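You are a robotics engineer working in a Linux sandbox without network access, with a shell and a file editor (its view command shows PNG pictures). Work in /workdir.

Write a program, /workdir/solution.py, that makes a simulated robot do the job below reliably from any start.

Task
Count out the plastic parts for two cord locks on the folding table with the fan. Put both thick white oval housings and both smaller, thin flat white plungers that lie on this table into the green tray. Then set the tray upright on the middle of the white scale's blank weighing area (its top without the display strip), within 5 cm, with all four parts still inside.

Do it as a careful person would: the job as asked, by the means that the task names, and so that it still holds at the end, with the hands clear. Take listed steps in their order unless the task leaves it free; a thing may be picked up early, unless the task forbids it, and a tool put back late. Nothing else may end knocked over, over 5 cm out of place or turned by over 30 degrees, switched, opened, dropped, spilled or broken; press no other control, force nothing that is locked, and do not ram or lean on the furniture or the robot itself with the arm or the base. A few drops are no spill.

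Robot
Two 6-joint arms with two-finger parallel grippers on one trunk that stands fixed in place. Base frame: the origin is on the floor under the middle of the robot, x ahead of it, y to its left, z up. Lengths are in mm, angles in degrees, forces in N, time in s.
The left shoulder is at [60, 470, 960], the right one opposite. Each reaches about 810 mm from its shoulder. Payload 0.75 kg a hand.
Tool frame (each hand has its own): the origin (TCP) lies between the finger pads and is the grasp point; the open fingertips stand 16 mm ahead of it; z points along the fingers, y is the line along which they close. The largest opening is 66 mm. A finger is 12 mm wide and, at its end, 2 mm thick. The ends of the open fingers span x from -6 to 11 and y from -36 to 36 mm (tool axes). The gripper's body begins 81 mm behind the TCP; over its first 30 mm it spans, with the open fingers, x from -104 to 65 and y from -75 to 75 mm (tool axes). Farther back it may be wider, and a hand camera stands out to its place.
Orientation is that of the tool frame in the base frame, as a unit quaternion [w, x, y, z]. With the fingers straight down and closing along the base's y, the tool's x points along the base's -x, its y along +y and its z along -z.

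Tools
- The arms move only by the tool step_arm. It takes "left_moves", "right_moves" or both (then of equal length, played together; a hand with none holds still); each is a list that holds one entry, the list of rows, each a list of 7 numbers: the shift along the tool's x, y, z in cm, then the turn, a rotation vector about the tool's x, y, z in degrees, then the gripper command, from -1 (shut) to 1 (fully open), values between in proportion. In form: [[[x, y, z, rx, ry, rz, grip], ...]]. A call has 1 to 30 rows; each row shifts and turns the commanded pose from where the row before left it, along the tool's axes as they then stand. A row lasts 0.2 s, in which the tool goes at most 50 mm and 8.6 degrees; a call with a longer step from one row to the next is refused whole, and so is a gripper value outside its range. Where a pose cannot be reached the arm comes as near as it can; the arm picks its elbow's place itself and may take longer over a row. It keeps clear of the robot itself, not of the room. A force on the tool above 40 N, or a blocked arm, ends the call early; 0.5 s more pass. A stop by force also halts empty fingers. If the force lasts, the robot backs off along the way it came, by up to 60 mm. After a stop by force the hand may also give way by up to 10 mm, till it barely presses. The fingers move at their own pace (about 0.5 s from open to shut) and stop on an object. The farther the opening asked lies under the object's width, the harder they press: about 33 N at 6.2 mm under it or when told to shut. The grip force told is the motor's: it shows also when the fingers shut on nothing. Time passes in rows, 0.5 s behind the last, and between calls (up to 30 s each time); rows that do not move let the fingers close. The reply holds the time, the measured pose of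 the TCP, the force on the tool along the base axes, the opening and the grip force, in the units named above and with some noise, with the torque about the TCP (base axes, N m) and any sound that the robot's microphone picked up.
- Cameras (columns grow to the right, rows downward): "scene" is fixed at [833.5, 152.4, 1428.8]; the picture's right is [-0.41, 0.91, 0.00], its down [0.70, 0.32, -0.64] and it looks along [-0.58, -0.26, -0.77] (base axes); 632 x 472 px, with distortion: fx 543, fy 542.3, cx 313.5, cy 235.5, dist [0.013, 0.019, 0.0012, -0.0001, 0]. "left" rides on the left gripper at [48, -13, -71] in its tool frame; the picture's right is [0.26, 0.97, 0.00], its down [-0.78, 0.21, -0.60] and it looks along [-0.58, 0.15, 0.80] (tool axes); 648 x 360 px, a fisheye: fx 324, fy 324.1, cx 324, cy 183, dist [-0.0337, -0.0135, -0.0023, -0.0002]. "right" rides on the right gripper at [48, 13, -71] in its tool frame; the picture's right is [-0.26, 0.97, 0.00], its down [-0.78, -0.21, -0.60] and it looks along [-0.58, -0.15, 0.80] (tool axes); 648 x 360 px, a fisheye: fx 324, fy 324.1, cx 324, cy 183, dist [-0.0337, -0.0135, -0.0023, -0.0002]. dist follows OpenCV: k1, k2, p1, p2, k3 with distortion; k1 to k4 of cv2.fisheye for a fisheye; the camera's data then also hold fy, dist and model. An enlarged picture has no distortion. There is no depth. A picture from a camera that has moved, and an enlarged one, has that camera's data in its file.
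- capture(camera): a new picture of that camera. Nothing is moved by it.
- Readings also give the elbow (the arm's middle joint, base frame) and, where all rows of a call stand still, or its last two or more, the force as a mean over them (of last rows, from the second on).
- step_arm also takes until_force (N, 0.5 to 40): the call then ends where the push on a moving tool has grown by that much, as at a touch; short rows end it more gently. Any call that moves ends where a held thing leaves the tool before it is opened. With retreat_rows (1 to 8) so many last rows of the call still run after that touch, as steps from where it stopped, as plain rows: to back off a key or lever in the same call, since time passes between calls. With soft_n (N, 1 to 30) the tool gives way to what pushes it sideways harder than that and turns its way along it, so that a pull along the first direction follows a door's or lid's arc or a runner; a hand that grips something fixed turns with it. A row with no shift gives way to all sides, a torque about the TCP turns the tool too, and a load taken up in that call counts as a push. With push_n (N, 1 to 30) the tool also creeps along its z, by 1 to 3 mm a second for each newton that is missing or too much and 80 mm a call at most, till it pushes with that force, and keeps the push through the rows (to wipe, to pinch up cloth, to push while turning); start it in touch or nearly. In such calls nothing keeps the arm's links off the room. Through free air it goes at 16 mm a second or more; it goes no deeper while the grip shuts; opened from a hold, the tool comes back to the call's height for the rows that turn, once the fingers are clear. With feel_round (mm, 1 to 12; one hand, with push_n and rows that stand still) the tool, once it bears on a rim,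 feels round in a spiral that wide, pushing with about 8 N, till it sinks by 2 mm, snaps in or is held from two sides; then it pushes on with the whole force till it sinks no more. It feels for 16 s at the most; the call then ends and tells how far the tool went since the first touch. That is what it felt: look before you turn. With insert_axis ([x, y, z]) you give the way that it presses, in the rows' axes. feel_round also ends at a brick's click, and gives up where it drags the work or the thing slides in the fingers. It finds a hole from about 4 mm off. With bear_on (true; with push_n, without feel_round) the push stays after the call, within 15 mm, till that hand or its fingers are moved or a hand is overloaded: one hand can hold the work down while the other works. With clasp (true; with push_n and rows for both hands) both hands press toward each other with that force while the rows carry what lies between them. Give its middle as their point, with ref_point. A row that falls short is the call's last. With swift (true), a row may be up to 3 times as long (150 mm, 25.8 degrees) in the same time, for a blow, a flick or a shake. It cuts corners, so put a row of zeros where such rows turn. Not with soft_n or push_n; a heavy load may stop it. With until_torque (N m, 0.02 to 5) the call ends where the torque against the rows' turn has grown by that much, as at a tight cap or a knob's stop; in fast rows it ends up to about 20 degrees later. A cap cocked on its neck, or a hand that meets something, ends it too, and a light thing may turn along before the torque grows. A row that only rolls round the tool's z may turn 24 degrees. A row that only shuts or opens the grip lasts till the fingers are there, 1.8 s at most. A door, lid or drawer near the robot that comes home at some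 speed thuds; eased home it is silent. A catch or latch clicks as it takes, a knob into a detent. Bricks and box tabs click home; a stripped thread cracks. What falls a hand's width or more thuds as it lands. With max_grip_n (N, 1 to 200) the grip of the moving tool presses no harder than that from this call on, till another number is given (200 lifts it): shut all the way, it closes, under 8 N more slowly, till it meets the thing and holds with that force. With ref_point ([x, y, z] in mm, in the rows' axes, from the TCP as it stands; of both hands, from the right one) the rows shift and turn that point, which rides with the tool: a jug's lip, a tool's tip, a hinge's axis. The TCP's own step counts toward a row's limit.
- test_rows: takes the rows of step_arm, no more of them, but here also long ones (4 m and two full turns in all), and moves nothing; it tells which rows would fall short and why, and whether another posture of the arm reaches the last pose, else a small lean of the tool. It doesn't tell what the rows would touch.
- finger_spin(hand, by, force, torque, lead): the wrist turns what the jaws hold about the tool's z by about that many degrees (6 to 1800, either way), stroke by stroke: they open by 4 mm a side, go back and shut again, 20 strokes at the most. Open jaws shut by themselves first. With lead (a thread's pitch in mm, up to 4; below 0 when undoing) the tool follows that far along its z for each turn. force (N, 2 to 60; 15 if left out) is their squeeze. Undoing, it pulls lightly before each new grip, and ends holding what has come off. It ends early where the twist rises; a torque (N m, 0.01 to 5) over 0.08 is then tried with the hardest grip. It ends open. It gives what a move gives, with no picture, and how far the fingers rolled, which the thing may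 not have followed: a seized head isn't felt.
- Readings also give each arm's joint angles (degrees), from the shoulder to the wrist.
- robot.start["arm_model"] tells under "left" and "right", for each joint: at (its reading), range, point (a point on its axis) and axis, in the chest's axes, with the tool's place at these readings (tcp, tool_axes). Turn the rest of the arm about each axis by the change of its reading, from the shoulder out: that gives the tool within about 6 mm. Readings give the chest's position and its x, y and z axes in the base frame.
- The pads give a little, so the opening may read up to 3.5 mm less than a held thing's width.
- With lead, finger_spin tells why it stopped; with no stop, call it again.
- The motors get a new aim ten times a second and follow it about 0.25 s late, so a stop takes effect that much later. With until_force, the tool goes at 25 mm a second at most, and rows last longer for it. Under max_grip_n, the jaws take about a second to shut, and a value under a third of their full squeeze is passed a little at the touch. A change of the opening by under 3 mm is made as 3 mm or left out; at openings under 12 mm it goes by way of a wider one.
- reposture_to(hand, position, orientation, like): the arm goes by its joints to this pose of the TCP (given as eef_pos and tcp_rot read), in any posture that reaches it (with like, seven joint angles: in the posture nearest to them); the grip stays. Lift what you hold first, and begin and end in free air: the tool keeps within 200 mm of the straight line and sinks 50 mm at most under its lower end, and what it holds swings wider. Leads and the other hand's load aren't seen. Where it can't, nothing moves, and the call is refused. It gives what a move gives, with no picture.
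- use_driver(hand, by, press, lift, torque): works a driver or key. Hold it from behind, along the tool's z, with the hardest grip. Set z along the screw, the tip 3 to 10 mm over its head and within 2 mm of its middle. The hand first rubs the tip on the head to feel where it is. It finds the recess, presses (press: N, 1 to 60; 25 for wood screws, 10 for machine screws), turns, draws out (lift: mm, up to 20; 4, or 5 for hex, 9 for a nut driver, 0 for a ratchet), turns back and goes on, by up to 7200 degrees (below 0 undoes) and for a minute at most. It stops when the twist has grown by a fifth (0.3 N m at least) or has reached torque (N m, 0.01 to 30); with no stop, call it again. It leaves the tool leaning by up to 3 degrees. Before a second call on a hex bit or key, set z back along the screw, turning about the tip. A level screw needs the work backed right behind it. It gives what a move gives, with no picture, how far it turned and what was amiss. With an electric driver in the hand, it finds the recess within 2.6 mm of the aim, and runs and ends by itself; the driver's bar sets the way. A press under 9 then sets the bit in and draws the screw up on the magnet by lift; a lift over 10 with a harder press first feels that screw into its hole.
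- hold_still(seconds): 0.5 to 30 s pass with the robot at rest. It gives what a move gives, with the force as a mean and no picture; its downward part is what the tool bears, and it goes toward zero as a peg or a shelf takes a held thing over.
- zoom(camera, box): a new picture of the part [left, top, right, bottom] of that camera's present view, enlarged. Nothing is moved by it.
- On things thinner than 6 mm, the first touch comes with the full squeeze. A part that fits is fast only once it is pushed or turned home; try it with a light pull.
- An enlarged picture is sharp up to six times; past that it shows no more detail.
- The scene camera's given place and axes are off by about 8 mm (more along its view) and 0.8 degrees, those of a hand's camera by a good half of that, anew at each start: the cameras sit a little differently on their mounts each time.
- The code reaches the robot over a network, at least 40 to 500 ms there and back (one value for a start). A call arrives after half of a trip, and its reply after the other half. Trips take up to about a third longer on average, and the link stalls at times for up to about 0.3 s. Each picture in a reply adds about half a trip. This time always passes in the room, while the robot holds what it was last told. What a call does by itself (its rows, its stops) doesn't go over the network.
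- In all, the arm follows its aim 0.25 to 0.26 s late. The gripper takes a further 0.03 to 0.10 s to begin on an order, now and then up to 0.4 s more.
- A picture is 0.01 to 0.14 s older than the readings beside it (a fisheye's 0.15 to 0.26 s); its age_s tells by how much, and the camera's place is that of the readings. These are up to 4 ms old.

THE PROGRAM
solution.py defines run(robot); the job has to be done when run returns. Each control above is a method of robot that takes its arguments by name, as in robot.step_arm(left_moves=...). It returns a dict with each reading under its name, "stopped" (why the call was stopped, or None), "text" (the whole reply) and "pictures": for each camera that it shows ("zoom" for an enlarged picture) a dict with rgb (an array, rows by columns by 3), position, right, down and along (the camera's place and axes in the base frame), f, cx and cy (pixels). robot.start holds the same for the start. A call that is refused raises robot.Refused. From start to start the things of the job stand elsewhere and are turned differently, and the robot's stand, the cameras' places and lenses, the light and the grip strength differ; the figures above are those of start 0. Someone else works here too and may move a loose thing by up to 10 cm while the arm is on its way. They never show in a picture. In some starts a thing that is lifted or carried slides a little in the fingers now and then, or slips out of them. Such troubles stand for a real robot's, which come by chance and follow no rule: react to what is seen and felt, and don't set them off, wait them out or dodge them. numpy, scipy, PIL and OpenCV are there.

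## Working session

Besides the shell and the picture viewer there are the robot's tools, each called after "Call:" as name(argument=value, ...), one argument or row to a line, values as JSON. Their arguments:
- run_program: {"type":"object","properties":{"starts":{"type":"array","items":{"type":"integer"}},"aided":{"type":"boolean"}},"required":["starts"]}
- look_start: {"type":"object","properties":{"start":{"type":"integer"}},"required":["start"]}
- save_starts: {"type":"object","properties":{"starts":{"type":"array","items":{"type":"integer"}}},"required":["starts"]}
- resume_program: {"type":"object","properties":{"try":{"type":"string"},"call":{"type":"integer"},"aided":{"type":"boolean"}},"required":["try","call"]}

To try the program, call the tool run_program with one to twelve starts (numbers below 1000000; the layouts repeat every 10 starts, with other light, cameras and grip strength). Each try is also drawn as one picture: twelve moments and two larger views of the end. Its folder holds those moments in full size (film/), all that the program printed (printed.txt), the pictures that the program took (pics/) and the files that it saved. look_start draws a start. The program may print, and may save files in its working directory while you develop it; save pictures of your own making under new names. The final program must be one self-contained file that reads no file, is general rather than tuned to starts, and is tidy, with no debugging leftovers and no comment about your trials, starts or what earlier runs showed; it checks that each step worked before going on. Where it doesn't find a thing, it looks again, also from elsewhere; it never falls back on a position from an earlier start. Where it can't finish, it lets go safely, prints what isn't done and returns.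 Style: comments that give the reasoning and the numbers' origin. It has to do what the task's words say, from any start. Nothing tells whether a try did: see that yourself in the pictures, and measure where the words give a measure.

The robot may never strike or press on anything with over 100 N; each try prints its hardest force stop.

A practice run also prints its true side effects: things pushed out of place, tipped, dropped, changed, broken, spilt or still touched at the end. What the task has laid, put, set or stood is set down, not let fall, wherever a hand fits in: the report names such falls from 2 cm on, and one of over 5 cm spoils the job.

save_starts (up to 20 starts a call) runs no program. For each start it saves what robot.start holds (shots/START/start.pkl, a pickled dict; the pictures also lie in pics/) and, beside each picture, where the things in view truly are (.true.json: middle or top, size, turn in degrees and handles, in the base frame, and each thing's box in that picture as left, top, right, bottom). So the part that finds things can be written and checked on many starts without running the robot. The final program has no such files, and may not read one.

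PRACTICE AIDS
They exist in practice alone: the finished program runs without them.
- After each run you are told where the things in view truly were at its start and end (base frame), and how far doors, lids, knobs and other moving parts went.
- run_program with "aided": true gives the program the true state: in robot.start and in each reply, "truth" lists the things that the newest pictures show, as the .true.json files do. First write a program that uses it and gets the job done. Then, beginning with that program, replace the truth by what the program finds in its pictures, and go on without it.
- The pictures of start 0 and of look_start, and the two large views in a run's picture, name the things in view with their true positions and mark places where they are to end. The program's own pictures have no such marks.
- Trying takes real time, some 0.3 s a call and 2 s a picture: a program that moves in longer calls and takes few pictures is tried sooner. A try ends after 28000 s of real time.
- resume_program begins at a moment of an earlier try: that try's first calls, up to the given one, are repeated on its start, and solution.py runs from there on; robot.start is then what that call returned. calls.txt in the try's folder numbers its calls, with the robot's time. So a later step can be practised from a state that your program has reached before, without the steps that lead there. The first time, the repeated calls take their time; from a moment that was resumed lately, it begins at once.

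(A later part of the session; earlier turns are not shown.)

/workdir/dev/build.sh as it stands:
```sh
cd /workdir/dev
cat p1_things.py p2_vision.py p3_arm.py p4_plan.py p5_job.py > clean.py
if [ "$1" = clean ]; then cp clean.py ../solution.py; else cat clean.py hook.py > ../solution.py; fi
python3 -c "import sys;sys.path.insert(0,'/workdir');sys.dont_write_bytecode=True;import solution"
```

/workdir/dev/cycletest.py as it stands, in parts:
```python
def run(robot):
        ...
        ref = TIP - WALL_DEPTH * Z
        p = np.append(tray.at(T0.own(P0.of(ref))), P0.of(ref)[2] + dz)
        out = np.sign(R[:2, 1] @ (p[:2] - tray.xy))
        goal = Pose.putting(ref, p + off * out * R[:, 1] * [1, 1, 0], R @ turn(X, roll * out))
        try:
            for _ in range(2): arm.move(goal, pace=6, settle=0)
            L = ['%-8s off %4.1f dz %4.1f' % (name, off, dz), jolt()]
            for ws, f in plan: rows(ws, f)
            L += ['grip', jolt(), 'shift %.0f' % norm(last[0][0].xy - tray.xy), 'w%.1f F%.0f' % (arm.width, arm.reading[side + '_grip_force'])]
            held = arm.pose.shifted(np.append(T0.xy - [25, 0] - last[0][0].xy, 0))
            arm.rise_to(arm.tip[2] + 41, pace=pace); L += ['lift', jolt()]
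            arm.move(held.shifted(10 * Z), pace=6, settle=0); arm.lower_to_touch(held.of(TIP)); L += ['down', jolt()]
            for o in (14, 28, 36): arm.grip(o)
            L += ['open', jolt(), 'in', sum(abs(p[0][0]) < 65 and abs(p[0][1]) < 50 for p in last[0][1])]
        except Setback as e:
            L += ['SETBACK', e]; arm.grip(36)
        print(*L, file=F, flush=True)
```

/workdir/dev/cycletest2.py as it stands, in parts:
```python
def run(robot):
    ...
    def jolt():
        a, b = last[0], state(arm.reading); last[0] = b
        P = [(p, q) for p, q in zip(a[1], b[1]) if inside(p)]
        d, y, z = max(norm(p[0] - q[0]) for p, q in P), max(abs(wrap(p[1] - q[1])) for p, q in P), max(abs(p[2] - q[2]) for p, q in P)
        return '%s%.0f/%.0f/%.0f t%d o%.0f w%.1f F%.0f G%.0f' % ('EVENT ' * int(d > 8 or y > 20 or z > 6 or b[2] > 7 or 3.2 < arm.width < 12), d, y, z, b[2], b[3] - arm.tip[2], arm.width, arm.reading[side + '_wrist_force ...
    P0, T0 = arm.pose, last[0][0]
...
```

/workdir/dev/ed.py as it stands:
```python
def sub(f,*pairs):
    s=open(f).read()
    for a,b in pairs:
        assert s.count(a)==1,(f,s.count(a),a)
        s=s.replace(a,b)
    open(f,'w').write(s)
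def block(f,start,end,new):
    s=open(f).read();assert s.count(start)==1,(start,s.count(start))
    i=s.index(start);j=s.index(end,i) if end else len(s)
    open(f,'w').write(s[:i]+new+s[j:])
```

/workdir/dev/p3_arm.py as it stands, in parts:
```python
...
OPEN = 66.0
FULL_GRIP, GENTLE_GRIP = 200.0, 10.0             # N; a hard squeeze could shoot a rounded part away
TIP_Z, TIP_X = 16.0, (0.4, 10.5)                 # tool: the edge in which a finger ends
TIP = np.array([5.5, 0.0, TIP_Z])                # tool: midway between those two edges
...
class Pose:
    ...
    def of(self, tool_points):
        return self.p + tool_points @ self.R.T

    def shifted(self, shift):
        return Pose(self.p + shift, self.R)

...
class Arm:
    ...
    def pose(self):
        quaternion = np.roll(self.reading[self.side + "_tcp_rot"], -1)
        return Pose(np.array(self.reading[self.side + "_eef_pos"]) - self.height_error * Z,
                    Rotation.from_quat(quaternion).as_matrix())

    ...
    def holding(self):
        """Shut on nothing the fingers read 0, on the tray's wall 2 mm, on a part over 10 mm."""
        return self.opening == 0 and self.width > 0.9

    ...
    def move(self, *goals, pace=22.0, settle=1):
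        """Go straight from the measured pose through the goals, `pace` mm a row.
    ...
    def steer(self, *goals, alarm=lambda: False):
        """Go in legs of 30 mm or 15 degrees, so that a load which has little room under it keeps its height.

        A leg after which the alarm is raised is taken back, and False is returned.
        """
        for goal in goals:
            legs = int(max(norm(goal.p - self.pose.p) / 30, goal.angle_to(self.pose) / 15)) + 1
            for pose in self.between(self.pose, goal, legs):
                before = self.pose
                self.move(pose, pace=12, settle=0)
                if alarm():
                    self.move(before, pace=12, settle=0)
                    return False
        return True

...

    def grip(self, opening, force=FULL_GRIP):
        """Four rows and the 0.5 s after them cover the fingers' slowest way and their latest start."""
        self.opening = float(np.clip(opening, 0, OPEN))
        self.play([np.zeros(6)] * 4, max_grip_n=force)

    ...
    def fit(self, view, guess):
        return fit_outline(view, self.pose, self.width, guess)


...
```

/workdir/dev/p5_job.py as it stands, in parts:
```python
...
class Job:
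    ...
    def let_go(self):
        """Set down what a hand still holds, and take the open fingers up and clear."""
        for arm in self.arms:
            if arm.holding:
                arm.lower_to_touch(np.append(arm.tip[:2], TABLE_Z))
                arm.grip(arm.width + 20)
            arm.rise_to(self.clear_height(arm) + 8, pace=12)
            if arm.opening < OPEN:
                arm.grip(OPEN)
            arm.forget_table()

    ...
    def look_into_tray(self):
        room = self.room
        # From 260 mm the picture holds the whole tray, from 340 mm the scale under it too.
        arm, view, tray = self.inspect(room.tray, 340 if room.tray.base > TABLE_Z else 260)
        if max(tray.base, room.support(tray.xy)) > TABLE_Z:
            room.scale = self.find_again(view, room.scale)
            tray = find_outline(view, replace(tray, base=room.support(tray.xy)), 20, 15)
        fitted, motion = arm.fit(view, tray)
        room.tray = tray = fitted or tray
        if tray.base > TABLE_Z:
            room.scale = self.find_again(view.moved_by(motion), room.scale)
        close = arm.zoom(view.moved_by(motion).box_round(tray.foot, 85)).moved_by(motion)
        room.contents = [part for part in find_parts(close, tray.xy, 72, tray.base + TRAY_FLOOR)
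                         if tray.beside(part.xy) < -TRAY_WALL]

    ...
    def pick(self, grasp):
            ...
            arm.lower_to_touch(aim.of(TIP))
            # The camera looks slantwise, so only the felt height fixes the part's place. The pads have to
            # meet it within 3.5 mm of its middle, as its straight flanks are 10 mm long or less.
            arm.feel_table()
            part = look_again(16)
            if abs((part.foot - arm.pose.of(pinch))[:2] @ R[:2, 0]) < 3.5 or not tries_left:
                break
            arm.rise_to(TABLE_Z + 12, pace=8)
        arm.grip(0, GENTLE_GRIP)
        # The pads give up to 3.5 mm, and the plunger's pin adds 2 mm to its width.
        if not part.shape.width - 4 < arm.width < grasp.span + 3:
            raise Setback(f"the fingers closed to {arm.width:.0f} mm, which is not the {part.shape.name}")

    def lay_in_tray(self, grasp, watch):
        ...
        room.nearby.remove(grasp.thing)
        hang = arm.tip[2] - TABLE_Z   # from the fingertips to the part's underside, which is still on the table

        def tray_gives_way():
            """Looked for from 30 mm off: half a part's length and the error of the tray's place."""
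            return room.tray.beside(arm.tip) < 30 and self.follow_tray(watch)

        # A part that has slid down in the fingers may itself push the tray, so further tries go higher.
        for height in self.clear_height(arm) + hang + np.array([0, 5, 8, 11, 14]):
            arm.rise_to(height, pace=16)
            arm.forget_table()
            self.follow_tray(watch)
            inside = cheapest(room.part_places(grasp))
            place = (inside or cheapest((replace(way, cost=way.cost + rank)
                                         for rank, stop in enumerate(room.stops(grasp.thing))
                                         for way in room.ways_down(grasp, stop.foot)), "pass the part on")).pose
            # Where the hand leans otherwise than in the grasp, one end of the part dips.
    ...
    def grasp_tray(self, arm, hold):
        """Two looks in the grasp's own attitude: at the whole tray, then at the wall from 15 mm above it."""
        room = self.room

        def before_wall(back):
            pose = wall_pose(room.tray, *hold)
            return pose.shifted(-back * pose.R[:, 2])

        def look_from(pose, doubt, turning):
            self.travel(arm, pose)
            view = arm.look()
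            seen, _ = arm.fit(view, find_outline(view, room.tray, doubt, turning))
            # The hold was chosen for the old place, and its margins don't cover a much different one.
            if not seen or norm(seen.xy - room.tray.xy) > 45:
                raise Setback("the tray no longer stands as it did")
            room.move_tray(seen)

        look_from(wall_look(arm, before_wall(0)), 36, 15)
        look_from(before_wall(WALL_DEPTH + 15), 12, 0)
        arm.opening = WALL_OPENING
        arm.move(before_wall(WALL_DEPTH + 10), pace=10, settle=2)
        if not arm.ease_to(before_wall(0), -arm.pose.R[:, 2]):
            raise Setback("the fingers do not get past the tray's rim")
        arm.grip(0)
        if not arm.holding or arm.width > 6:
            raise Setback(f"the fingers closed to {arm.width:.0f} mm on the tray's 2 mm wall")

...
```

```bash
cd /workdir/runs; f=$(ls -d 0*_start302 | tail -1)/log.txt; wc -l $f; head -2 $f; tail -1 $f; echo; grep -c "EVENT\|SETB" $f; grep "EVENT\|SETB" $f | head -14
```

```text
33 029_start302/log.txt
steps 0 idle 3 | grip 1/1/1 t1 o3 w1.9 F6 | lift 1/1/1 t1 o4 w1.9 F-10 | lift 1/0/0 t1 o4 w1.9 F-10 | lift 1/0/1 t1 o4 w1.9 F-9 | lift 1/1/1 t1 o4 w1.9 F-9 | down 1/1/1 t1 o3 w1.9 F-6 | open 1/1/1 t0 o-1 w15.9 F4 in 4
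steps 1 idle 0 | grip 1/0/1 t1 o2 w1.9 F6 | lift 1/1/1 t1 o1 w1.9 F-11 | lift 1/0/1 t2 o2 w1.9 F-11 | lift 1/0/1 t2 o1 w1.9 F-10 | lift 1/0/1 t1 o2 w1.9 F-9 | down 1/1/1 t1 o1 w1.9 F5 | open 1/0/1 t0 o2 w15.9 F6 in 4
steps 32 idle 3 | grip 0/1/1 t4 o7 w1.9 F4 | lift 1/0/6 t4 o7 w1.9 F-10 | lift 1/0/5 t4 o7 w1.9 F-10 | lift EVENT 0/0/9 t4 o7 w1.9 F-9 | lift EVENT 1/0/8 t4 o6 w1.9 F-10 | down EVENT 3/0/21 t4 o7 w1.9 F6 | open EVENT 22/35/13 t0 o1 w15.9 F6 in 0

10
steps 15 idle 0 | grip 1/0/1 t1 o3 w1.9 F6 | lift 1/0/2 t3 o-2 w3.7 F-11 | lift EVENT 28/14/2 t2 o3 w1.9 F-11 | lift 0/1/0 t2 o3 w1.9 F-10 | lift 1/0/1 t1 o3 w1.9 F-9 | down 1/0/1 t1 o2 w1.9 F6 | open 3/3/1 t0 o1 w15.9 F7 in 4
steps 24 idle 1 | grip 1/0/1 t1 o3 w1.9 F5 | lift 1/0/1 t2 o2 w1.9 F-10 | lift EVENT 75/136/17 t2 o2 w1.9 F-11 | lift 2/1/2 t2 o2 w1.9 F-11 | lift EVENT 2/1/7 t15 o-14 w6.7 F-10 | down EVENT 87/36/11 t2 o0 w1.9 F8 | open 2/2/4 t4 o8 w15.9 F5 in 1
steps 25 idle 0 | grip 3/1/0 t3 o8 w1.9 F4 | lift 2/1/4 t4 o9 w1.9 F-10 | lift EVENT 1/0/9 t3 o9 w1.9 F-11 | lift EVENT 0/0/7 t3 o9 w1.9 F-10 | lift EVENT 2/0/10 t4 o8 w1.9 F-10 | down EVENT 1/1/20 t4 o8 w1.9 F5 | open EVENT 2/0/10 t4 o8 w15.9 F6 in 1
steps 26 idle 1 | grip 2/0/1 t4 o9 w1.9 F4 | lift 0/1/6 t4 o9 w1.9 F-11 | lift 1/0/6 t4 o9 w1.9 F-12 | lift 4/0/5 t4 o8 w1.9 F-11 | lift EVENT 1/0/12 t4 o8 w1.9 F-10 | down EVENT 2/1/20 t4 o8 w1.9 F6 | open EVENT 13/4/11 t4 o4 w15.9 F5 in 1
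steps 27 idle 1 | grip 1/1/2 t4 o6 w1.9 F5 | lift 1/0/5 t4 o6 w1.9 F-11 | lift 0/0/5 t4 o6 w1.9 F-10 | lift EVENT 1/0/9 t4 o6 w1.9 F-10 | lift EVENT 1/0/10 t4 o6 w1.9 F-10 | down EVENT 8/0/25 t4 o6 w1.9 F5 | open 5/1/5 t4 o8 w15.9 F5 in 1
steps 28 idle 3 | grip 0/0/1 t4 o9 w1.9 F6 | lift 1/1/6 t4 o8 w1.9 F-10 | lift 1/0/6 t4 o9 w1.9 F-10 | lift EVENT 2/1/8 t4 o9 w1.9 F-10 | lift EVENT 1/0/8 t4 o8 w1.9 F-11 | down EVENT 2/1/19 t4 o9 w1.9 F6 | open EVENT 5/1/11 t4 o4 w15.9 F4 in 1
steps 29 idle 0 | grip 3/0/2 t4 o6 w1.9 F4 | lift EVENT 1/1/7 t4 o6 w1.9 F-11 | lift 1/0/4 t4 o6 w1.9 F-11 | lift EVENT 0/0/9 t4 o6 w1.9 F-10 | lift EVENT 1/0/10 t4 o6 w1.9 F-9 | down EVENT 7/0/25 t4 o6 w1.9 F5 | open 3/1/6 t4 o6 w15.9 F4 in 1
steps 30 idle 0 | grip 1/0/0 t4 o6 w1.9 F6 | lift 1/1/6 t4 o6 w1.9 F-11 | lift EVENT 0/0/7 t4 o7 w1.9 F-11 | lift EVENT 1/0/8 t4 o7 w1.9 F-11 | lift EVENT 1/0/9 t4 o7 w1.9 F-10 | down EVENT 4/1/22 t4 o7 w1.9 F6 | open EVENT 4/3/9 t4 o5 w15.9 F6 in 1
steps 31 idle 1 | grip 2/1/1 t4 o6 w1.9 F5 | lift EVENT 0/0/7 t4 o6 w1.9 F-11 | lift 0/0/5 t4 o6 w1.9 F-11 | lift EVENT 1/0/8 t4 o7 w1.9 F-10 | lift EVENT 1/0/11 t4 o7 w1.9 F-10 | down EVENT 8/0/26 t4 o6 w1.9 F5 | open 8/1/5 t4 o6 w15.9 F4 in 1
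steps 32 idle 3 | grip 0/1/1 t4 o7 w1.9 F4 | lift 1/0/6 t4 o7 w1.9 F-10 | lift 1/0/5 t4 o7 w1.9 F-10 | lift EVENT 0/0/9 t4 o7 w1.9 F-9 | lift EVENT 1/0/8 t4 o6 w1.9 F-10 | down EVENT 3/0/21 t4 o7 w1.9 F6 | open EVENT 22/35/13 t0 o1 w15.9 F6 in 0
```

```bash
cd /workdir/dev; python3 - <<'EOF'
from ed import *
sub('cycletest2.py',("arm.reading[side + '_wrist_force'][2])","arm.reading[side + '_wrist_force'][2], arm.reading[side + '_grip_force'])"),("w%.1f F%.0f'","w%.1f F%.0f G%.0f'"),("or b[2] > 7)","or b[2] > 7 or 3.2 < arm.width < 12)"))
EOF
(cat clean.py; echo "SEED=3;N=110;METHODS={'w6':(6,[12,26,41],8)}"; cat cycletest2.py) > ../solution.py
```

```text
(no output)
```

Call:
resume_program(
  try="023_start302",
  call=329,
  aided=true,
)

```text
start 302: the program ran to its end; ended at 1526 s after 904 calls; force stops 0; side effects: none; picture: runs/030_start302/film.png
truly, at the start (base frame, mm): cord lock housing middle [276.0, -88.0, 704.0], turned -84.0 degrees; pass tray top [463.0, -114.0, 704.0], turned -85.0 degrees; cord lock plunger middle [378.0, -62.0, 702.0], turned 173.0 degrees; cord lock housing middle [344.0, -206.0, 704.0], turned -66.0 degrees; cord lock plunger middle [357.0, -161.0, 702.0], turned 165.0 degrees; green parts tray middle [463.0, -114.0, 717.0], turned -85.0 degrees; kitchen scale pan top [488.0, 140.0, 718.0], turned -90.0 degrees; desk fan vanes middle [696.0, -256.0, 965.0], turned to -0.0 degrees (shut 0.0, open 180.0); kitchen scale tare button middle [384.0, 85.0, 719.0], slid to -0.0 (shut 0.0, open 2.0); desk fan middle [689.0, -215.0, 899.0], turned 10.0 degrees; beaker of tea middle [400.0, -500.0, 753.0], turned -90.0 degrees; spray bottle trigger middle [406.0, -614.0, 925.0], turned to -0.0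 degrees (shut 0.0, open 20.0); kitchen scale middle [470.0, 140.0, 709.0], turned -90.0 degrees; desk fan speed dial middle [701.0, -284.0, 747.0], turned to 0.0 degrees (shut 0.0, open 120.0); folding table middle [549.0, -251.0, 350.0], turned -84.0 degrees; spray bottle middle [410.0, -650.0, 835.0], turned -84.0 degrees
truly, at the end (base frame, mm): cord lock housing middle [488.0, -124.0, 708.0], turned -82.0 degrees; pass tray top [448.0, -110.0, 704.0], turned -83.0 degrees; cord lock plunger middle [491.0, -158.0, 706.0], turned -170.0 degrees; cord lock housing middle [476.0, -55.0, 712.0], turned -139.0 degrees; cord lock plunger middle [490.0, -144.0, 706.0], turned -173.0 degrees; green parts tray middle [448.0, -110.0, 717.0], turned -83.0 degrees; kitchen scale pan top [488.0, 140.0, 718.0], turned -90.0 degrees; kitchen scale tare button middle [384.0, 85.0, 719.0], slid to -0.0 (shut 0.0, open 2.0); folding table middle [549.0, -251.0, 350.0], turned -84.0 degrees; kitchen scale middle [470.0, 140.0, 709.0], turned -90.0 degrees; desk fan middle [689.0, -215.0, 899.0], turned 10.0 degrees; desk fan speed dial middle [701.0, -284.0, 747.0], turned to 0.0 degrees (shut 0.0, open 120.0); beaker of tea middle [400.0, -500.0, 753.0], turned -90.0 degrees; desk fan vanes middle [696.0, -256.0, 965.0], turned to 0.1 degrees (shut 0.0, open 180.0)
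truly, parts that move: desk fan vanes turns from 0 (shut) to 180 (open) degrees: -0 at the start, -0 to 0.1 on the way, 0.1 at the end; kitchen scale tare button slides from 0 (shut) to 2 (open) mm: -0 at the start, -0 to -0 on the way, -0 at the end; spray bottle trigger turns from 0 (shut) to 20 (open) degrees: -0 at the start, -0 to -0 on the way, -0 at the end; desk fan speed dial turns from 0 (shut) to 120 (open) degrees: 0 at the start, 0 to 0 on the way, 0 at the end
```

```bash
cd /workdir/runs; f=$(ls -d 0*_start302 | tail -1)/log.txt; wc -l $f; head -2 $f; tail -1 $f; echo; grep -c "EVENT\|SETB" $f; grep "EVENT\|SETB" $f | head -12; grep -o "lift [^|]*" $f | grep -o "w[0-9.]* " | sort | uniq -c | tr '\n' ' '; grep -o "lift [^|]*" $f | grep -o "G[0-9]*" | sort | uniq -c | tr '\n' ' '; cd ../dev; sh build.sh clean
```

```text
110 030_start302/log.txt
w6 0 idle 3 | grip 2/0/1 t1 o4 w2.6 F6 G6 | lift 1/1/1 t1 o4 w2.6 F-10 G7 | lift 1/1/1 t1 o3 w2.6 F-10 G6 | lift 1/0/1 t1 o4 w2.6 F-9 G6 | down 1/1/1 t1 o4 w2.6 F5 G6 | open 1/1/1 t0 o4 w15.5 F4 G0 in 4
w6 1 idle 0 | grip 1/1/1 t1 o5 w2.6 F7 G7 | lift 1/1/0 t1 o5 w2.6 F-10 G8 | lift 0/1/0 t1 o5 w2.6 F-10 G7 | lift 1/1/0 t1 o5 w2.6 F-9 G7 | down 1/1/1 t1 o1 w2.6 F6 G7 | open 1/0/1 t0 o1 w15.5 F6 G0 in 4
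w6 109 idle 3 | grip 1/1/0 t1 o4 w2.6 F4 G7 | lift 1/0/0 t1 o4 w2.6 F-11 G6 | lift 1/0/0 t1 o5 w2.6 F-11 G6 | lift 1/0/0 t1 o4 w2.6 F-9 G7 | down 1/1/0 t1 o4 w2.6 F5 G6 | open 2/13/4 t0 o2 w15.5 F4 G0 in 4

8
w6 8 idle 0 | grip 2/1/1 t1 o3 w2.6 F5 G7 | lift EVENT 1/0/1 t0 o-8 w4.1 F-10 G0 | lift 0/0/1 t1 o-7 w2.6 F-10 G4 | lift 1/0/1 t1 o-7 w2.6 F-9 G4 | down 1/1/0 t1 o-7 w2.6 F7 G5 | open 3/2/1 t0 o5 w15.9 F5 G0 in 4
w6 16 idle 1 | grip 2/1/0 t1 o2 w2.6 F4 G7 | lift 1/0/1 t1 o2 w2.6 F-10 G7 | lift 1/1/1 t1 o3 w2.6 F-11 G7 | lift 1/1/1 t1 o2 w2.6 F-10 G7 | down 1/1/1 t1 o2 w2.6 F6 G7 | open EVENT 1/36/1 t0 o0 w15.5 F4 G0 in 4
w6 17 idle 1 | grip 1/1/1 t2 o3 w2.6 F6 G7 | lift 1/0/0 t1 o2 w2.6 F-11 G7 | lift 1/1/1 t1 o2 w2.6 F-10 G7 | lift 1/1/1 t1 o1 w2.6 F-10 G7 | down 1/1/1 t1 o2 w2.6 F6 G7 | open EVENT 65/35/1 t0 o1 w15.5 F5 G0 in 4
w6 23 idle 1 | grip 2/2/1 t2 o4 w2.6 F5 G7 | lift 1/1/0 t1 o4 w2.6 F-10 G7 | lift 1/1/0 t1 o3 w2.6 F-10 G7 | lift 1/0/0 t1 o3 w2.6 F-9 G7 | down 1/1/1 t1 o3 w2.6 F6 G7 | open EVENT 15/2/1 t0 o-0 w15.5 F5 G0 in 4
w6 55 idle 3 | grip 3/5/1 t2 o3 w2.6 F5 G7 | lift 1/1/0 t1 o2 w2.6 F-11 G7 | lift 1/1/1 t1 o2 w2.6 F-10 G7 SETBACK stopped in row 3 (right hand): the held thing left the tool; EVENT 22/38/1 t0 o-41 w0.0 F1 G14 tray z 717.0 tip z 758 in 4
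w6 68 idle 3 | grip 1/8/0 t1 o2 w2.6 F4 G6 | lift 1/0/0 t1 o2 w2.6 F-10 G6 SETBACK stopped in row 2 (right hand): the held thing left the tool; 1/1/0 t0 o-27 w0.0 F1 G17 tray z 717.0 tip z 744 in 4
w6 94 idle 0 | grip 1/1/0 t1 o3 w2.6 F6 G7 | lift 1/1/0 t1 o2 w2.6 F-10 G7 | lift 0/0/0 t1 o2 w2.6 F-10 G7 | lift 1/0/0 t1 o2 w2.6 F-9 G7 | down 1/1/1 t1 o2 w2.6 F6 G7 | open EVENT 9/23/1 t0 o-0 w15.5 F6 G0 in 4
w6 97 idle 3 | grip 1/3/0 t1 o3 w2.6 F6 G7 | lift 1/0/1 t1 o3 w2.6 F-10 G7 | lift 1/0/0 t1 o3 w2.6 F-10 G7 | lift 1/0/1 t1 o3 w2.6 F-9 G7 | down 1/1/1 t1 o2 w2.6 F5 G7 | open EVENT 7/30/5 t0 o-1 w15.5 F5 G0 in 4
      2 w        2 w0.0      326 w2.6        1 w4.1        1 G0       1 G14       1 G17       2 G4       9 G5      38 G6     263 G7      14 G8 
```

```bash
cd /workdir/dev; grep -n "\.grip(\|_GRIP" p*.py; python3 - <<'EOF'
from ed import *
sub('p3_arm.py',
('''FULL_GRIP, GENTLE_GRIP = 200.0, 10.0             # N; a hard squeeze could shoot a rounded part away
''','''FULL_GRIP, PART_GRIP = 200.0, 10.0               # N; a hard squeeze could shoot a rounded part away
# The tray's 0.4 N, 65 mm out, pry the 20 mm pads apart with 2.5 N. If it tips in the fingers, a hard
# squeeze would snap it level and fling the parts out; under 8 N the fingers close slowly.
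TRAY_GRIP = 6.0
'''),
('''        A leg after which the alarm is raised is taken back, and False is returned.
''','''        If the alarm is raised after a leg, the hand backs off and False is returned. It goes up and only a
        little way back, as the load may have ridden over what it met.
'''),
('''                before = self.pose
                self.move(pose, pace=12, settle=0)
                if alarm():
                    self.move(before, pace=12, settle=0)
''','''                leg = pose.of(TIP) - self.tip
                self.move(pose, pace=12, settle=0)
                if alarm():
                    self.move(self.pose.shifted(8 * Z - leg / 4), pace=12, settle=0)
'''),
('''    def grip(self, opening, force=FULL_GRIP):''','''    def grip(self, opening, **limit):'''),
('''* 4, max_grip_n=force)''','''* 4, **limit)'''),
("on the tray's wall 2 mm,","on the tray's wall 2.5 mm,"))
sub('p5_job.py',
('arm.grip(OPEN)','arm.grip(OPEN, max_grip_n=FULL_GRIP)'),
('arm.grip(0, GENTLE_GRIP)','arm.grip(0, max_grip_n=PART_GRIP)'),
('arm.grip(0)\n','arm.grip(0, max_grip_n=TRAY_GRIP)\n'),
("mm on the tray's 2 mm wall","mm on the tray's thin wall"),
('''        fitted, motion = arm.fit(view, tray)
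        room.tray = tray = fitted or tray
''','''        # Until the hand's tilt is fitted, the tray's short side may look the longer one.
        fits = [arm.fit(view, replace(tray, yaw=tray.yaw + quarter)) for quarter in (0, 90)]
        fitted, motion = max(fits, key=lambda fit: fit[0].score if fit[0] else 0)
        room.tray = tray = fitted or tray
'''),
('np.array([0, 5, 8, 11, 14])','np.array([0, 6, 10, 12, 14])'))
EOF
sh build.sh clean; awk 'length>120' p*.py; ls; for f in ../runs/0[012]*/log.txt; do awk -v f=$f '/>> grasp_tray/{g=1} />> next_step/{g=0} g&&/SETBACK/{print f, substr($0,1,100)}' $f; done
```

```text
p3_arm.py:6:FULL_GRIP, GENTLE_GRIP = 200.0, 10.0             # N; a hard squeeze could shoot a rounded part away
p3_arm.py:283:    def grip(self, opening, force=FULL_GRIP):
p5_job.py:103:                arm.grip(arm.width + 20)
p5_job.py:106:                arm.grip(OPEN)
p5_job.py:275:        arm.grip(0, GENTLE_GRIP)
p5_job.py:318:        arm.grip(arm.width + 10)
p5_job.py:363:        arm.grip(0)
p5_job.py:404:            arm.grip(opening)
an2.py
an3.py
an4.py
an5.py
an6.py
bak12
bak15
bak21
bak9
base.py
build.sh
clean.py
cycletest.py
cycletest2.py
ds.pkl
ds.py
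e1.py
e2.py
e3.py
e4.py
e5.py
ed.py
f1.py
fit.py
geo.py
griptest.py
hook.py
hreg.py
mock.py
mont.py
mot.py
off.py
p1_things.py
p2_vision.py
p3_arm.py
p4_plan.py
p5_job.py
stress.py
stress2.py
summ.py
t1.py
t2.py
t3.py
t4.py
t5.py
t_bench.py
t_fit.py
t_fit2.py
t_ov.py
t_sc.py
t_tight.py
t_watch.py
t_watch2.py
v1.py
../runs/009_start2/log.txt !! SETBACK stopped in row 6 (left hand): the force on the tool passed its limit at 40 N (the reading
../runs/009_start5/log.txt !! SETBACK stopped in row 3 (left hand): the force on the tool passed its limit at 40 N (the reading
../runs/012_start105/log.txt !! SETBACK stopped in row 3 (right hand): the force on the tool passed its limit at 40 N (the readin
```

Call:
save_starts(
  starts=[301],
)

```text
shots/301: start.pkl, pics/000_scene.true.json, pics/000_right.true.json, pics/000_left.true.json
```

```bash
cd /workdir/dev && ls && wc -l p*.py && cat build.sh && cat p5_job.py
```

```text
an2.py
an3.py
an4.py
an5.py
an6.py
bak12
bak15
bak21
bak9
base.py
build.sh
clean.py
cycletest.py
cycletest2.py
ds.pkl
ds.py
e1.py
e2.py
e3.py
e4.py
e5.py
ed.py
f1.py
fit.py
geo.py
griptest.py
hook.py
hreg.py
mock.py
mont.py
mot.py
off.py
p1_things.py
p2_vision.py
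p3_arm.py
p4_plan.py
p5_job.py
stress.py
stress2.py
summ.py
t1.py
t2.py
t3.py
t4.py
t5.py
t_bench.py
t_fit.py
t_fit2.py
t_ov.py
t_sc.py
t_tight.py
t_watch.py
t_watch2.py
v1.py
  136 p1_things.py
  270 p2_vision.py
  371 p3_arm.py
  204 p4_plan.py
  458 p5_job.py
 1439 total
cd /workdir/dev
cat p1_things.py p2_vision.py p3_arm.py p4_plan.py p5_job.py > clean.py
if [ "$1" = clean ]; then cp clean.py ../solution.py; else cat clean.py hook.py > ../solution.py; fi
python3 -c "import sys;sys.path.insert(0,'/workdir');sys.dont_write_bytecode=True;import solution"
# --------------------------------------------------------------------------------------- the job

ROUNDS = 20        # six do the job when nothing goes wrong
SURE = 0.25        # the outline score from which a thing counts as seen
MOVED = 130.0      # how far off a thing is sought: the 100 mm that someone may move it, and a camera's error
REACH = 720.0      # along the table from under a shoulder: the stretched arm, the leaning hand, a camera's error
TOLERANCE = 30.0   # of the 50 mm that the task allows; the rest is left for the error of looking


def likeliest(*things):
    return max((thing for thing in things if thing and thing.score > SURE), key=lambda t: t.score, default=None)


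class Watch:
    """Follows the tray or the scale with cameras that stand still, for a hand whose own view is blocked.

    Only changes are taken from them, so their errors of place cancel.
    """

    def __init__(self, cameras, thing):
        views = {camera: camera.look() for camera in cameras}
        sightings = {camera: find_outline(view, thing, MOVED) for camera, view in views.items()}
        # Two cameras place a thing up to 50 mm apart. Farther off, a faint sighting is of something else.
        self.sightings = [(camera, views[camera], seen) for camera, seen in sightings.items()
                          if seen.score > SURE and norm(seen.xy - thing.xy) < 55]
        if not self.sightings and max(seen.score for seen in sightings.values()) > 2 * SURE:
            raise Setback(f"the {thing.shape.name} has been moved")

    def follow(self, thing):
        """The thing as it has been moved since the last call, or None if no move shows."""
        for camera, old_view, before in sorted(self.sightings, key=lambda sighting: -sighting[2].score):
            view = camera.look()
            # A half hidden outline can be placed 50 mm wrong, so the pictures themselves have to show a move.
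            # Shadows in the table's glare change less than this strip of 10 mm.
            if traded_area(old_view, view, before) < 10 * thing.shape.length:
                continue
            after = find_outline(view, before, MOVED)
            if after.score > max(SURE, 0.5 * before.score):
                def moved(old):
                    return replace(old, xy=old.xy + after.xy - before.xy, yaw=old.yaw + after.yaw - before.yaw)

                self.sightings = [(each, each.look(), moved(seen)) for each, _, seen in self.sightings]
                return moved(thing)
        return None


class Job:
    def __init__(self, robot):
        self.arms = [Arm(robot, "left"), Arm(robot, "right")]
        self.scene = SceneCamera(robot)
        self.room = Room()
        self.lost = True          # whether the whole table has to be looked over
        self.delivered = 0        # parts that the fingers still held when deep inside the tray
        self.all_in_at = None     # the count in the tray at which the table was found bare
        self.handovers = 0        # how often the tray was set down on the way
        self.tray_last = False    # whether it was set down after the last part went in, as the task's order asks
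        self.visits = []          # which arm went where for a part
        self.false_leads = []     # where it then saw none

    # ---- getting about

    def other(self, arm):
        return self.arms[arm is self.arms[0]]

    def clear_height(self, arm):
        """Over the tray's rim. A held part passes low, so that it falls under 5 cm if it slips."""
        rim = self.room.tray.top if self.room.tray else TABLE_Z + TRAY.height
        return rim + (10 if arm.holding else 15)

    def travel(self, arm, goal):
        if norm(goal.p - arm.pose.p) > 8 or goal.angle_to(arm.pose) > 4:
            arm.rise_to(self.clear_height(arm))
            arm.move(*self.room.route(arm, goal))

    def rest(self, arm, watched):
        self.travel(arm, rest_pose(arm, watched))

    def watch(self, thing, working_arm):
        self.rest(self.other(working_arm), thing.xy)
        return Watch([self.other(working_arm), self.scene], thing)

    def follow_tray(self, watch):
        """Note a move of the tray, and tell whether there was one."""
        moved = watch.follow(self.room.tray)
        if moved:
            self.room.move_tray(moved)
        return bool(moved)

    def best_look(self, point, distance, purpose=None):
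        return cheapest((look for arm in self.arms for look in self.room.looks(arm, point, distance)), purpose)

    def take_up(self, look, point):
        """Only one hand is over the table at a time."""
        self.rest(self.other(look.arm), point[:2])
        self.travel(look.arm, look.pose)
        return look.arm

    def let_go(self):
        """Set down what a hand still holds, and take the open fingers up and clear."""
        for arm in self.arms:
            if arm.holding:
                arm.lower_to_touch(np.append(arm.tip[:2], TABLE_Z))
                arm.grip(arm.width + 20)
            arm.rise_to(self.clear_height(arm) + 8, pace=12)
            if arm.opening < OPEN:
                arm.grip(OPEN, max_grip_n=FULL_GRIP)
            arm.forget_table()

    # ---- looking

    def survey(self):
        """Find the tray, the scale and what stands in the way, from high above all of them."""
        room = self.room
        views = [arm.look() for arm in self.arms]
        for arm, y in itertools.product(self.arms, (380, 60)):
            self.rest(arm, [480, np.copysign(y, arm.shoulder[1])])
            views.append(arm.look())
        views.append(self.scene.look())

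        def find(view, shape, *more):
            return find_outline(view, Thing(shape, FIELD_MIDDLE), FIELD_HALF, *more)

        tray = likeliest(*(find(view, TRAY) for view in views))
        scale = likeliest(*(face_scale(view, find(view, SCALE)) for view in views))
        if not (tray and scale):
            raise Setback("the tray or the scale is not to be seen")
        room.scale = scale
        room.tray = replace(tray, base=room.support(tray.xy))
        room.fan = likeliest(room.fan, *(find(view, FAN, 0, scale) for view in views))
        room.inland = find_table(views, room.places)
        open_table = np.all([room.inland > 0] + [t.beside(room.places) > 45 for t in (tray, scale, room.fan) if t], 0)
        room.posts = find_posts(views[:-1], room.places, open_table)
        self.lost = False

    def inspect(self, thing, distance):
        """Look down on the tray or the scale; a second time if it turns out to stand elsewhere."""
        for _ in range(2):
            arm = self.take_up(self.best_look(thing.foot, distance, f"look at the {thing.shape.name}"), thing.foot)
            view = arm.look()
            expected, thing = thing, self.find_again(view, thing)
            # Within 20 mm of the aim, the fingers hide none of the tray's floor.
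            if norm(thing.xy - expected.xy) < 20:
                break
        return arm, view, thing

    def find_again(self, view, thing):
        seen = likeliest(find_outline(view, thing, MOVED))
        if not seen:
            self.lost = True
            raise Setback(f"the {thing.shape.name} is not where it was")
        return seen

    def look_into_tray(self):
        room = self.room
        # From 260 mm the picture holds the whole tray, from 340 mm the scale under it too.
        arm, view, tray = self.inspect(room.tray, 340 if room.tray.base > TABLE_Z else 260)
        if max(tray.base, room.support(tray.xy)) > TABLE_Z:
            room.scale = self.find_again(view, room.scale)
            tray = find_outline(view, replace(tray, base=room.support(tray.xy)), 20, 15)
        # Until the hand's tilt is fitted, the tray's short side may look the longer one.
        fits = [arm.fit(view, replace(tray, yaw=tray.yaw + quarter)) for quarter in (0, 90)]
        fitted, motion = max(fits, key=lambda fit: fit[0].score if fit[0] else 0)
        room.tray = tray = fitted or tray
        if tray.base > TABLE_Z:
            room.scale = self.find_again(view.moved_by(motion), room.scale)
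        close = arm.zoom(view.moved_by(motion).box_round(tray.foot, 85)).moved_by(motion)
        room.contents = [part for part in find_parts(close, tray.xy, 72, tray.base + TRAY_FLOOR)
                         if tray.beside(part.xy) < -TRAY_WALL]

    def viewpoints(self):
        """The cameras as they stand; then the hands all round the tray, and all over the table."""
        yield from (self.scene, *self.arms)
        places = [self.room.tray.xy + 110 * toward(angle) for angle in (0, 120, 240)]
        for place in places + list(itertools.product((300, 490), (-380, -180, 120, 350))):
            point = np.append(place, TABLE_Z)
            look = self.best_look(point, 330)
            if look:
                yield self.take_up(look, point)

    def search(self):
        """A part that still lies on the table, or None."""
        for camera in self.viewpoints():
            view = camera.look()
            places = [place for place in find_specks(view)
                      if min(norm(place - arm.shoulder[:2]) for arm in self.arms) < REACH
                      and sum(norm(place - lead) < 20 for lead in self.false_leads) < 2]
            for place in places[:4]:
                box = view.box_round(np.append(place, TABLE_Z), 40)
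                for part in find_parts(camera.zoom(box), place, 15) if box else []:
                    return part
        self.all_in_at = len(self.room.contents)
        self.false_leads = []
        return None

    # ---- the parts

    def fetch(self, part):
        room = self.room

        def effort(arm):
            """The part's place is still rough, so a margin that seems broken does not rule an arm out yet."""
            grasp = min(room.part_grasps(arm, part), key=lambda c: c.cost)
            return 2 * grasp.cost + min(FORBIDDEN, *(c.cost for c in room.part_places(grasp)))

        # An arm that has been here before has failed, so the other gets its turn if it is not much worse.
        # After three failures within a hand's width of the tray, the tray is set aside to make room.
        failed = [arm for arm, xy in self.visits if norm(xy - part.xy) < 12]
        if len(failed) >= 3 and room.tray.beside(part.xy) < 60:
            self.visits, room.nearby = [], [part]
            self.carry_tray(aside=True)
            return
        arm = min(self.arms, key=lambda arm: effort(arm) + 25 * failed.count(arm))
        self.visits.append((arm, part.xy))
        watch = self.watch(room.tray, arm)
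        grasp = self.choose_grasp(arm, part, watch)
        room.tried.append(grasp.pose)
        self.pick(grasp)
        self.tray_last = False
        self.lay_in_tray(grasp, watch)

    def choose_grasp(self, arm, part, watch):
        """Look at the part and its neighbours from 100 mm above, and choose the grasp by that one view."""
        room = self.room
        self.false_leads.append(part.xy)   # until the part is seen there
        self.travel(arm, cheapest(room.looks(arm, part.foot, 210), "look at the part").pose)
        view = arm.look()
        self.follow_tray(watch)
        if room.tray.beside(part.xy) < 60:
            fitted, motion = arm.fit(view, find_outline(view, room.tray, 30, 7.5))
            room.move_tray(fitted or room.tray)
            view = view.moved_by(motion)
        if room.scale.beside(part.xy) < 60:
            room.scale = likeliest(find_outline(view, room.scale, 25, 7.5)) or room.scale
        room.nearby = [p for p in find_parts(view, part.xy, 60) if room.tray.beside(p.xy) > -TRAY_FLANGE]
        if not room.nearby:
            room.tried.append(arm.pose)
            raise Setback("no part lies where one was seen")
        self.false_leads.pop()
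        # A leaning finger needs the part 9 mm out from the rim. If it lies nearer, the light tray gives way.
        away = (room.tray.xy - part.xy) / norm(room.tray.xy - part.xy)
        lacking = 9 - max(room.tray.beside(p.xy) for p in room.nearby)
        room.move_tray(replace(room.tray, xy=room.tray.xy + max(lacking, 0) * away))
        skews = (0, -10, 10, -22, 22, -36, 36)
        return cheapest((c for p in room.nearby for c in room.part_grasps(arm, p, skews)), "grasp the part")

    def pick(self, grasp):
        arm, part, R = grasp.arm, grasp.thing, grasp.pose.R
        # Leaning, a finger stands on one corner, and the patch that meets a flat part lies toward that corner.
        pinch = TIP - 6 * R[2, 0] * X

        def look_again(doubt):
            seen = [p for p in find_parts(arm.look(), part.xy, doubt + 8, least=0.55)
                    if norm(p.xy - part.xy) < doubt and abs(wrap(p.yaw - part.yaw, 180)) < 20]
            if not seen:
                raise Setback("the part no longer lies as it did")
            return replace(part, xy=min(seen, key=lambda p: norm(p.xy - part.xy) + 8 * (p.shape is not part.shape)).xy)

        arm.opening = grasp.span + FINGER_PLAY
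        self.travel(arm, grasp.pose.shifted(-60 * R[:, 2]))
        # An error of the camera's angle counts only with the part's distance from the fingertips, so each
        # look from nearer cuts it down. At 14 mm the fingertips still pass over a housing.
        for doubt, next_stop in ((26, -34 * R[:, 2]), (14, 14 * Z)):
            part = look_again(doubt)
            arm.move(Pose.putting(pinch, part.foot + next_stop, R), pace=12)
        part = look_again(14)
        for tries_left in (2, 1, 0):
            aim = Pose.putting(pinch, part.foot, R)
            arm.move(aim.shifted(11 * Z), pace=8, settle=0)
            arm.lower_to_touch(aim.of(TIP))
            # The camera looks slantwise, so only the felt height fixes the part's place. The pads have to
            # meet it within 3.5 mm of its middle, as its straight flanks are 10 mm long or less.
            arm.feel_table()
            part = look_again(16)
            if abs((part.foot - arm.pose.of(pinch))[:2] @ R[:2, 0]) < 3.5 or not tries_left:
                break
            arm.rise_to(TABLE_Z + 12, pace=8)
        arm.grip(0, max_grip_n=PART_GRIP)
        # The pads give up to 3.5 mm, and the plunger's pin adds 2 mm to its width.
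        if not part.shape.width - 4 < arm.width < grasp.span + 3:
            raise Setback(f"the fingers closed to {arm.width:.0f} mm, which is not the {part.shape.name}")

    def lay_in_tray(self, grasp, watch):
        """Or, if this arm cannot reach into the tray, on the table for the other arm."""
        room, arm = self.room, grasp.arm
        room.nearby.remove(grasp.thing)
        hang = arm.tip[2] - TABLE_Z   # from the fingertips to the part's underside, which is still on the table

        def tray_gives_way():
            """Looked for from 30 mm off: half a part's length and the error of the tray's place."""
            return room.tray.beside(arm.tip) < 30 and self.follow_tray(watch)

        # A part that has slid down in the fingers may itself push the tray, so further tries go higher.
        for height in self.clear_height(arm) + hang + np.array([0, 6, 10, 12, 14]):
            arm.rise_to(height, pace=16)
            arm.forget_table()
            self.follow_tray(watch)
            inside = cheapest(room.part_places(grasp))
            place = (inside or cheapest((replace(way, cost=way.cost + rank)
                                         for rank, stop in enumerate(room.stops(grasp.thing))
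                                         for way in room.ways_down(grasp, stop.foot)), "pass the part on")).pose
            # Where the hand leans otherwise than in the grasp, one end of the part dips.
            dip = grasp.thing.shape.length / 2 * abs(np.sin(np.radians(lean_of(place.R) - lean_of(grasp.pose.R))))
            above = (height + dip - place.of(TIP)[2]) * Z
            aim, spot = place.of(TIP)[:2], room.tray.own(place.of(TIP))
            if not arm.steer(*room.route(arm, place.shifted(above)), alarm=tray_gives_way):
                continue
            if inside:
                # As much of the rim as shows beside the shut fingers mends the error of looks from farther off.
                room.move_tray(arm.fit(arm.look(), room.tray)[0] or room.tray)
                place = place.shifted(np.append(room.tray.at(spot) - aim, 0))
                arm.move(place.shifted(above), pace=10, settle=0)
            # A part that hangs askew reaches up to 12 mm below the fingertips.
            if arm.ease_to(place.shifted(12 * Z), Z):
                break
            room.tried.append(place)
        else:
            raise Setback("the way down into the tray is not clear")
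        self.delivered += bool(inside)
        arm.lower_to_touch(place.of(TIP))
        arm.grip(arm.width + 10)

    # ---- the tray

    def choose_tray_move(self, aside):
        """Onto the scale if one arm can well do that; else to a place on the table from which the other can."""
        room = self.room

        def best_move(goal):
            return cheapest(c for arm in self.arms for c in room.tray_grasps(arm, goal))

        direct = None if aside else best_move(replace(room.tray, xy=room.scale.at(BLANK_MIDDLE), base=room.scale.top))
        # A second grasp is worth it to avoid about two margins that are only just kept.
        if not direct or direct.cost > 20 * (1 + self.handovers):
            relay = next(filter(None, map(best_move, room.stops(room.tray))), None)
            if relay and not (direct and direct.cost < relay.cost + 10):
                self.handovers += 1
                return relay
        if not direct:
            raise Setback("there is no safe way to carry the tray")
        return direct

    def grasp_tray(self, arm, hold):
        """Two looks in the grasp's own attitude: at the whole tray, then at the wall from 15 mm above it."""
        room = self.room

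        def before_wall(back):
            pose = wall_pose(room.tray, *hold)
            return pose.shifted(-back * pose.R[:, 2])

        def look_from(pose, doubt, turning):
            self.travel(arm, pose)
            view = arm.look()
            seen, _ = arm.fit(view, find_outline(view, room.tray, doubt, turning))
            # The hold was chosen for the old place, and its margins don't cover a much different one.
            if not seen or norm(seen.xy - room.tray.xy) > 45:
                raise Setback("the tray no longer stands as it did")
            room.move_tray(seen)

        look_from(wall_look(arm, before_wall(0)), 36, 15)
        look_from(before_wall(WALL_DEPTH + 15), 12, 0)
        arm.opening = WALL_OPENING
        arm.move(before_wall(WALL_DEPTH + 10), pace=10, settle=2)
        if not arm.ease_to(before_wall(0), -arm.pose.R[:, 2]):
            raise Setback("the fingers do not get past the tray's rim")
        arm.grip(0, max_grip_n=TRAY_GRIP)
        if not arm.holding or arm.width > 6:
            raise Setback(f"the fingers closed to {arm.width:.0f} mm on the tray's thin wall")

    def carry_tray(self, aside=False):
        room = self.room
        arm, view, scale = self.inspect(room.scale, 340)
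        room.scale = arm.fit(view, scale)[0] or scale
        choice = self.choose_tray_move(aside)
        arm, goal, hold = choice.arm, choice.thing, choice.hold
        watch = self.watch(room.scale, arm)
        room.tried.append(choice.pose)
        if goal.base > TABLE_Z:
            # The arm's error goes with its attitude, so the scale is placed in the one that will carry the tray.
            look = Pose.putting(arm.sight(260), room.scale.foot, choice.pose.R)
            if room.cost(arm, look, OPEN) < FORBIDDEN:
                self.travel(arm, look)
                room.scale = watch.follow(room.scale) or room.scale
                room.scale = arm.fit(arm.look(), room.scale)[0] or room.scale
        self.grasp_tray(arm, hold)
        off_aim = arm.pose.p - wall_pose(room.tray, *hold).p

        def holding(tray):
            return wall_pose(tray, *hold).shifted(off_aim)

        # 23 mm above the scale leave room for droop and sag, and are still under 5 cm above the table.
        lifted = replace(room.tray, base=room.scale.top + 23)
        arm.rise_to(holding(lifted).of(TIP)[2], pace=8)
        room.scale = watch.follow(room.scale) or room.scale
        for _ in range(4):
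            xy = room.scale.at(BLANK_MIDDLE) if goal.base > TABLE_Z else goal.xy
            arm.steer(holding(replace(lifted, xy=xy)))
            moved = watch.follow(room.scale)
            if not moved:
                break
            room.scale = moved
        room.move_tray(replace(lifted, xy=xy, base=goal.base))
        arm.move(holding(room.tray).shifted(10 * Z), pace=6, settle=0)
        arm.lower_to_touch(holding(room.tray).of(TIP))
        # In two steps, so that the tray settles while the fingers still steady it.
        for opening in (14, 28):
            arm.grip(opening)
        self.tray_last = True
        arm.move(arm.pose.shifted(-(WALL_DEPTH + 25) * arm.pose.R[:, 2]), pace=10, settle=0)

    # ---- the whole

    def missing(self):
        return Counter(WANTED) - Counter(part.shape for part in self.room.contents)

    def tray_in_place(self):
        return not self.lost and norm(self.room.tray.xy - self.room.scale.at(BLANK_MIDDLE)) < TOLERANCE

    def next_step(self):
        """Do the next thing that is missing. True once all is done and the hands are clear."""
        self.let_go()
        self.room.nearby = []
        if self.lost:
            self.survey()
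        self.look_into_tray()
        # Sight and touch should both count four. If only one does, a bare table has to bear it out.
        counted = [not self.missing(), self.delivered >= sum(WANTED.values())]
        if not (all(counted) or any(counted) and self.all_in_at == len(self.room.contents)):
            part = self.search()
            if part:
                self.fetch(part)
            elif not any(counted):
                raise Setback("a part is nowhere to be seen")
        elif not (self.tray_last and self.tray_in_place()):
            self.carry_tray()
        else:
            for arm in self.arms:
                self.rest(arm, self.room.tray.xy)
            return True
        return False


def run(robot):
    job = Job(robot)
    for _ in range(ROUNDS):
        try:
            if job.next_step():
                print("Done: the tray stands on the scale with the four parts in it.")
                return
        except (Setback, robot.Refused) as setback:
            print("Setback:", setback)
    try:
        job.let_go()
    except (Setback, robot.Refused) as setback:
        print("A hand could not get clear:", setback)
    for shape, number in job.missing().items():
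        print(f"Not done: {number} {shape.name}(s) not seen in the tray.")
    if not job.tray_in_place():
        print("Not done: the tray is not on the middle of the scale's weighing area.")
```

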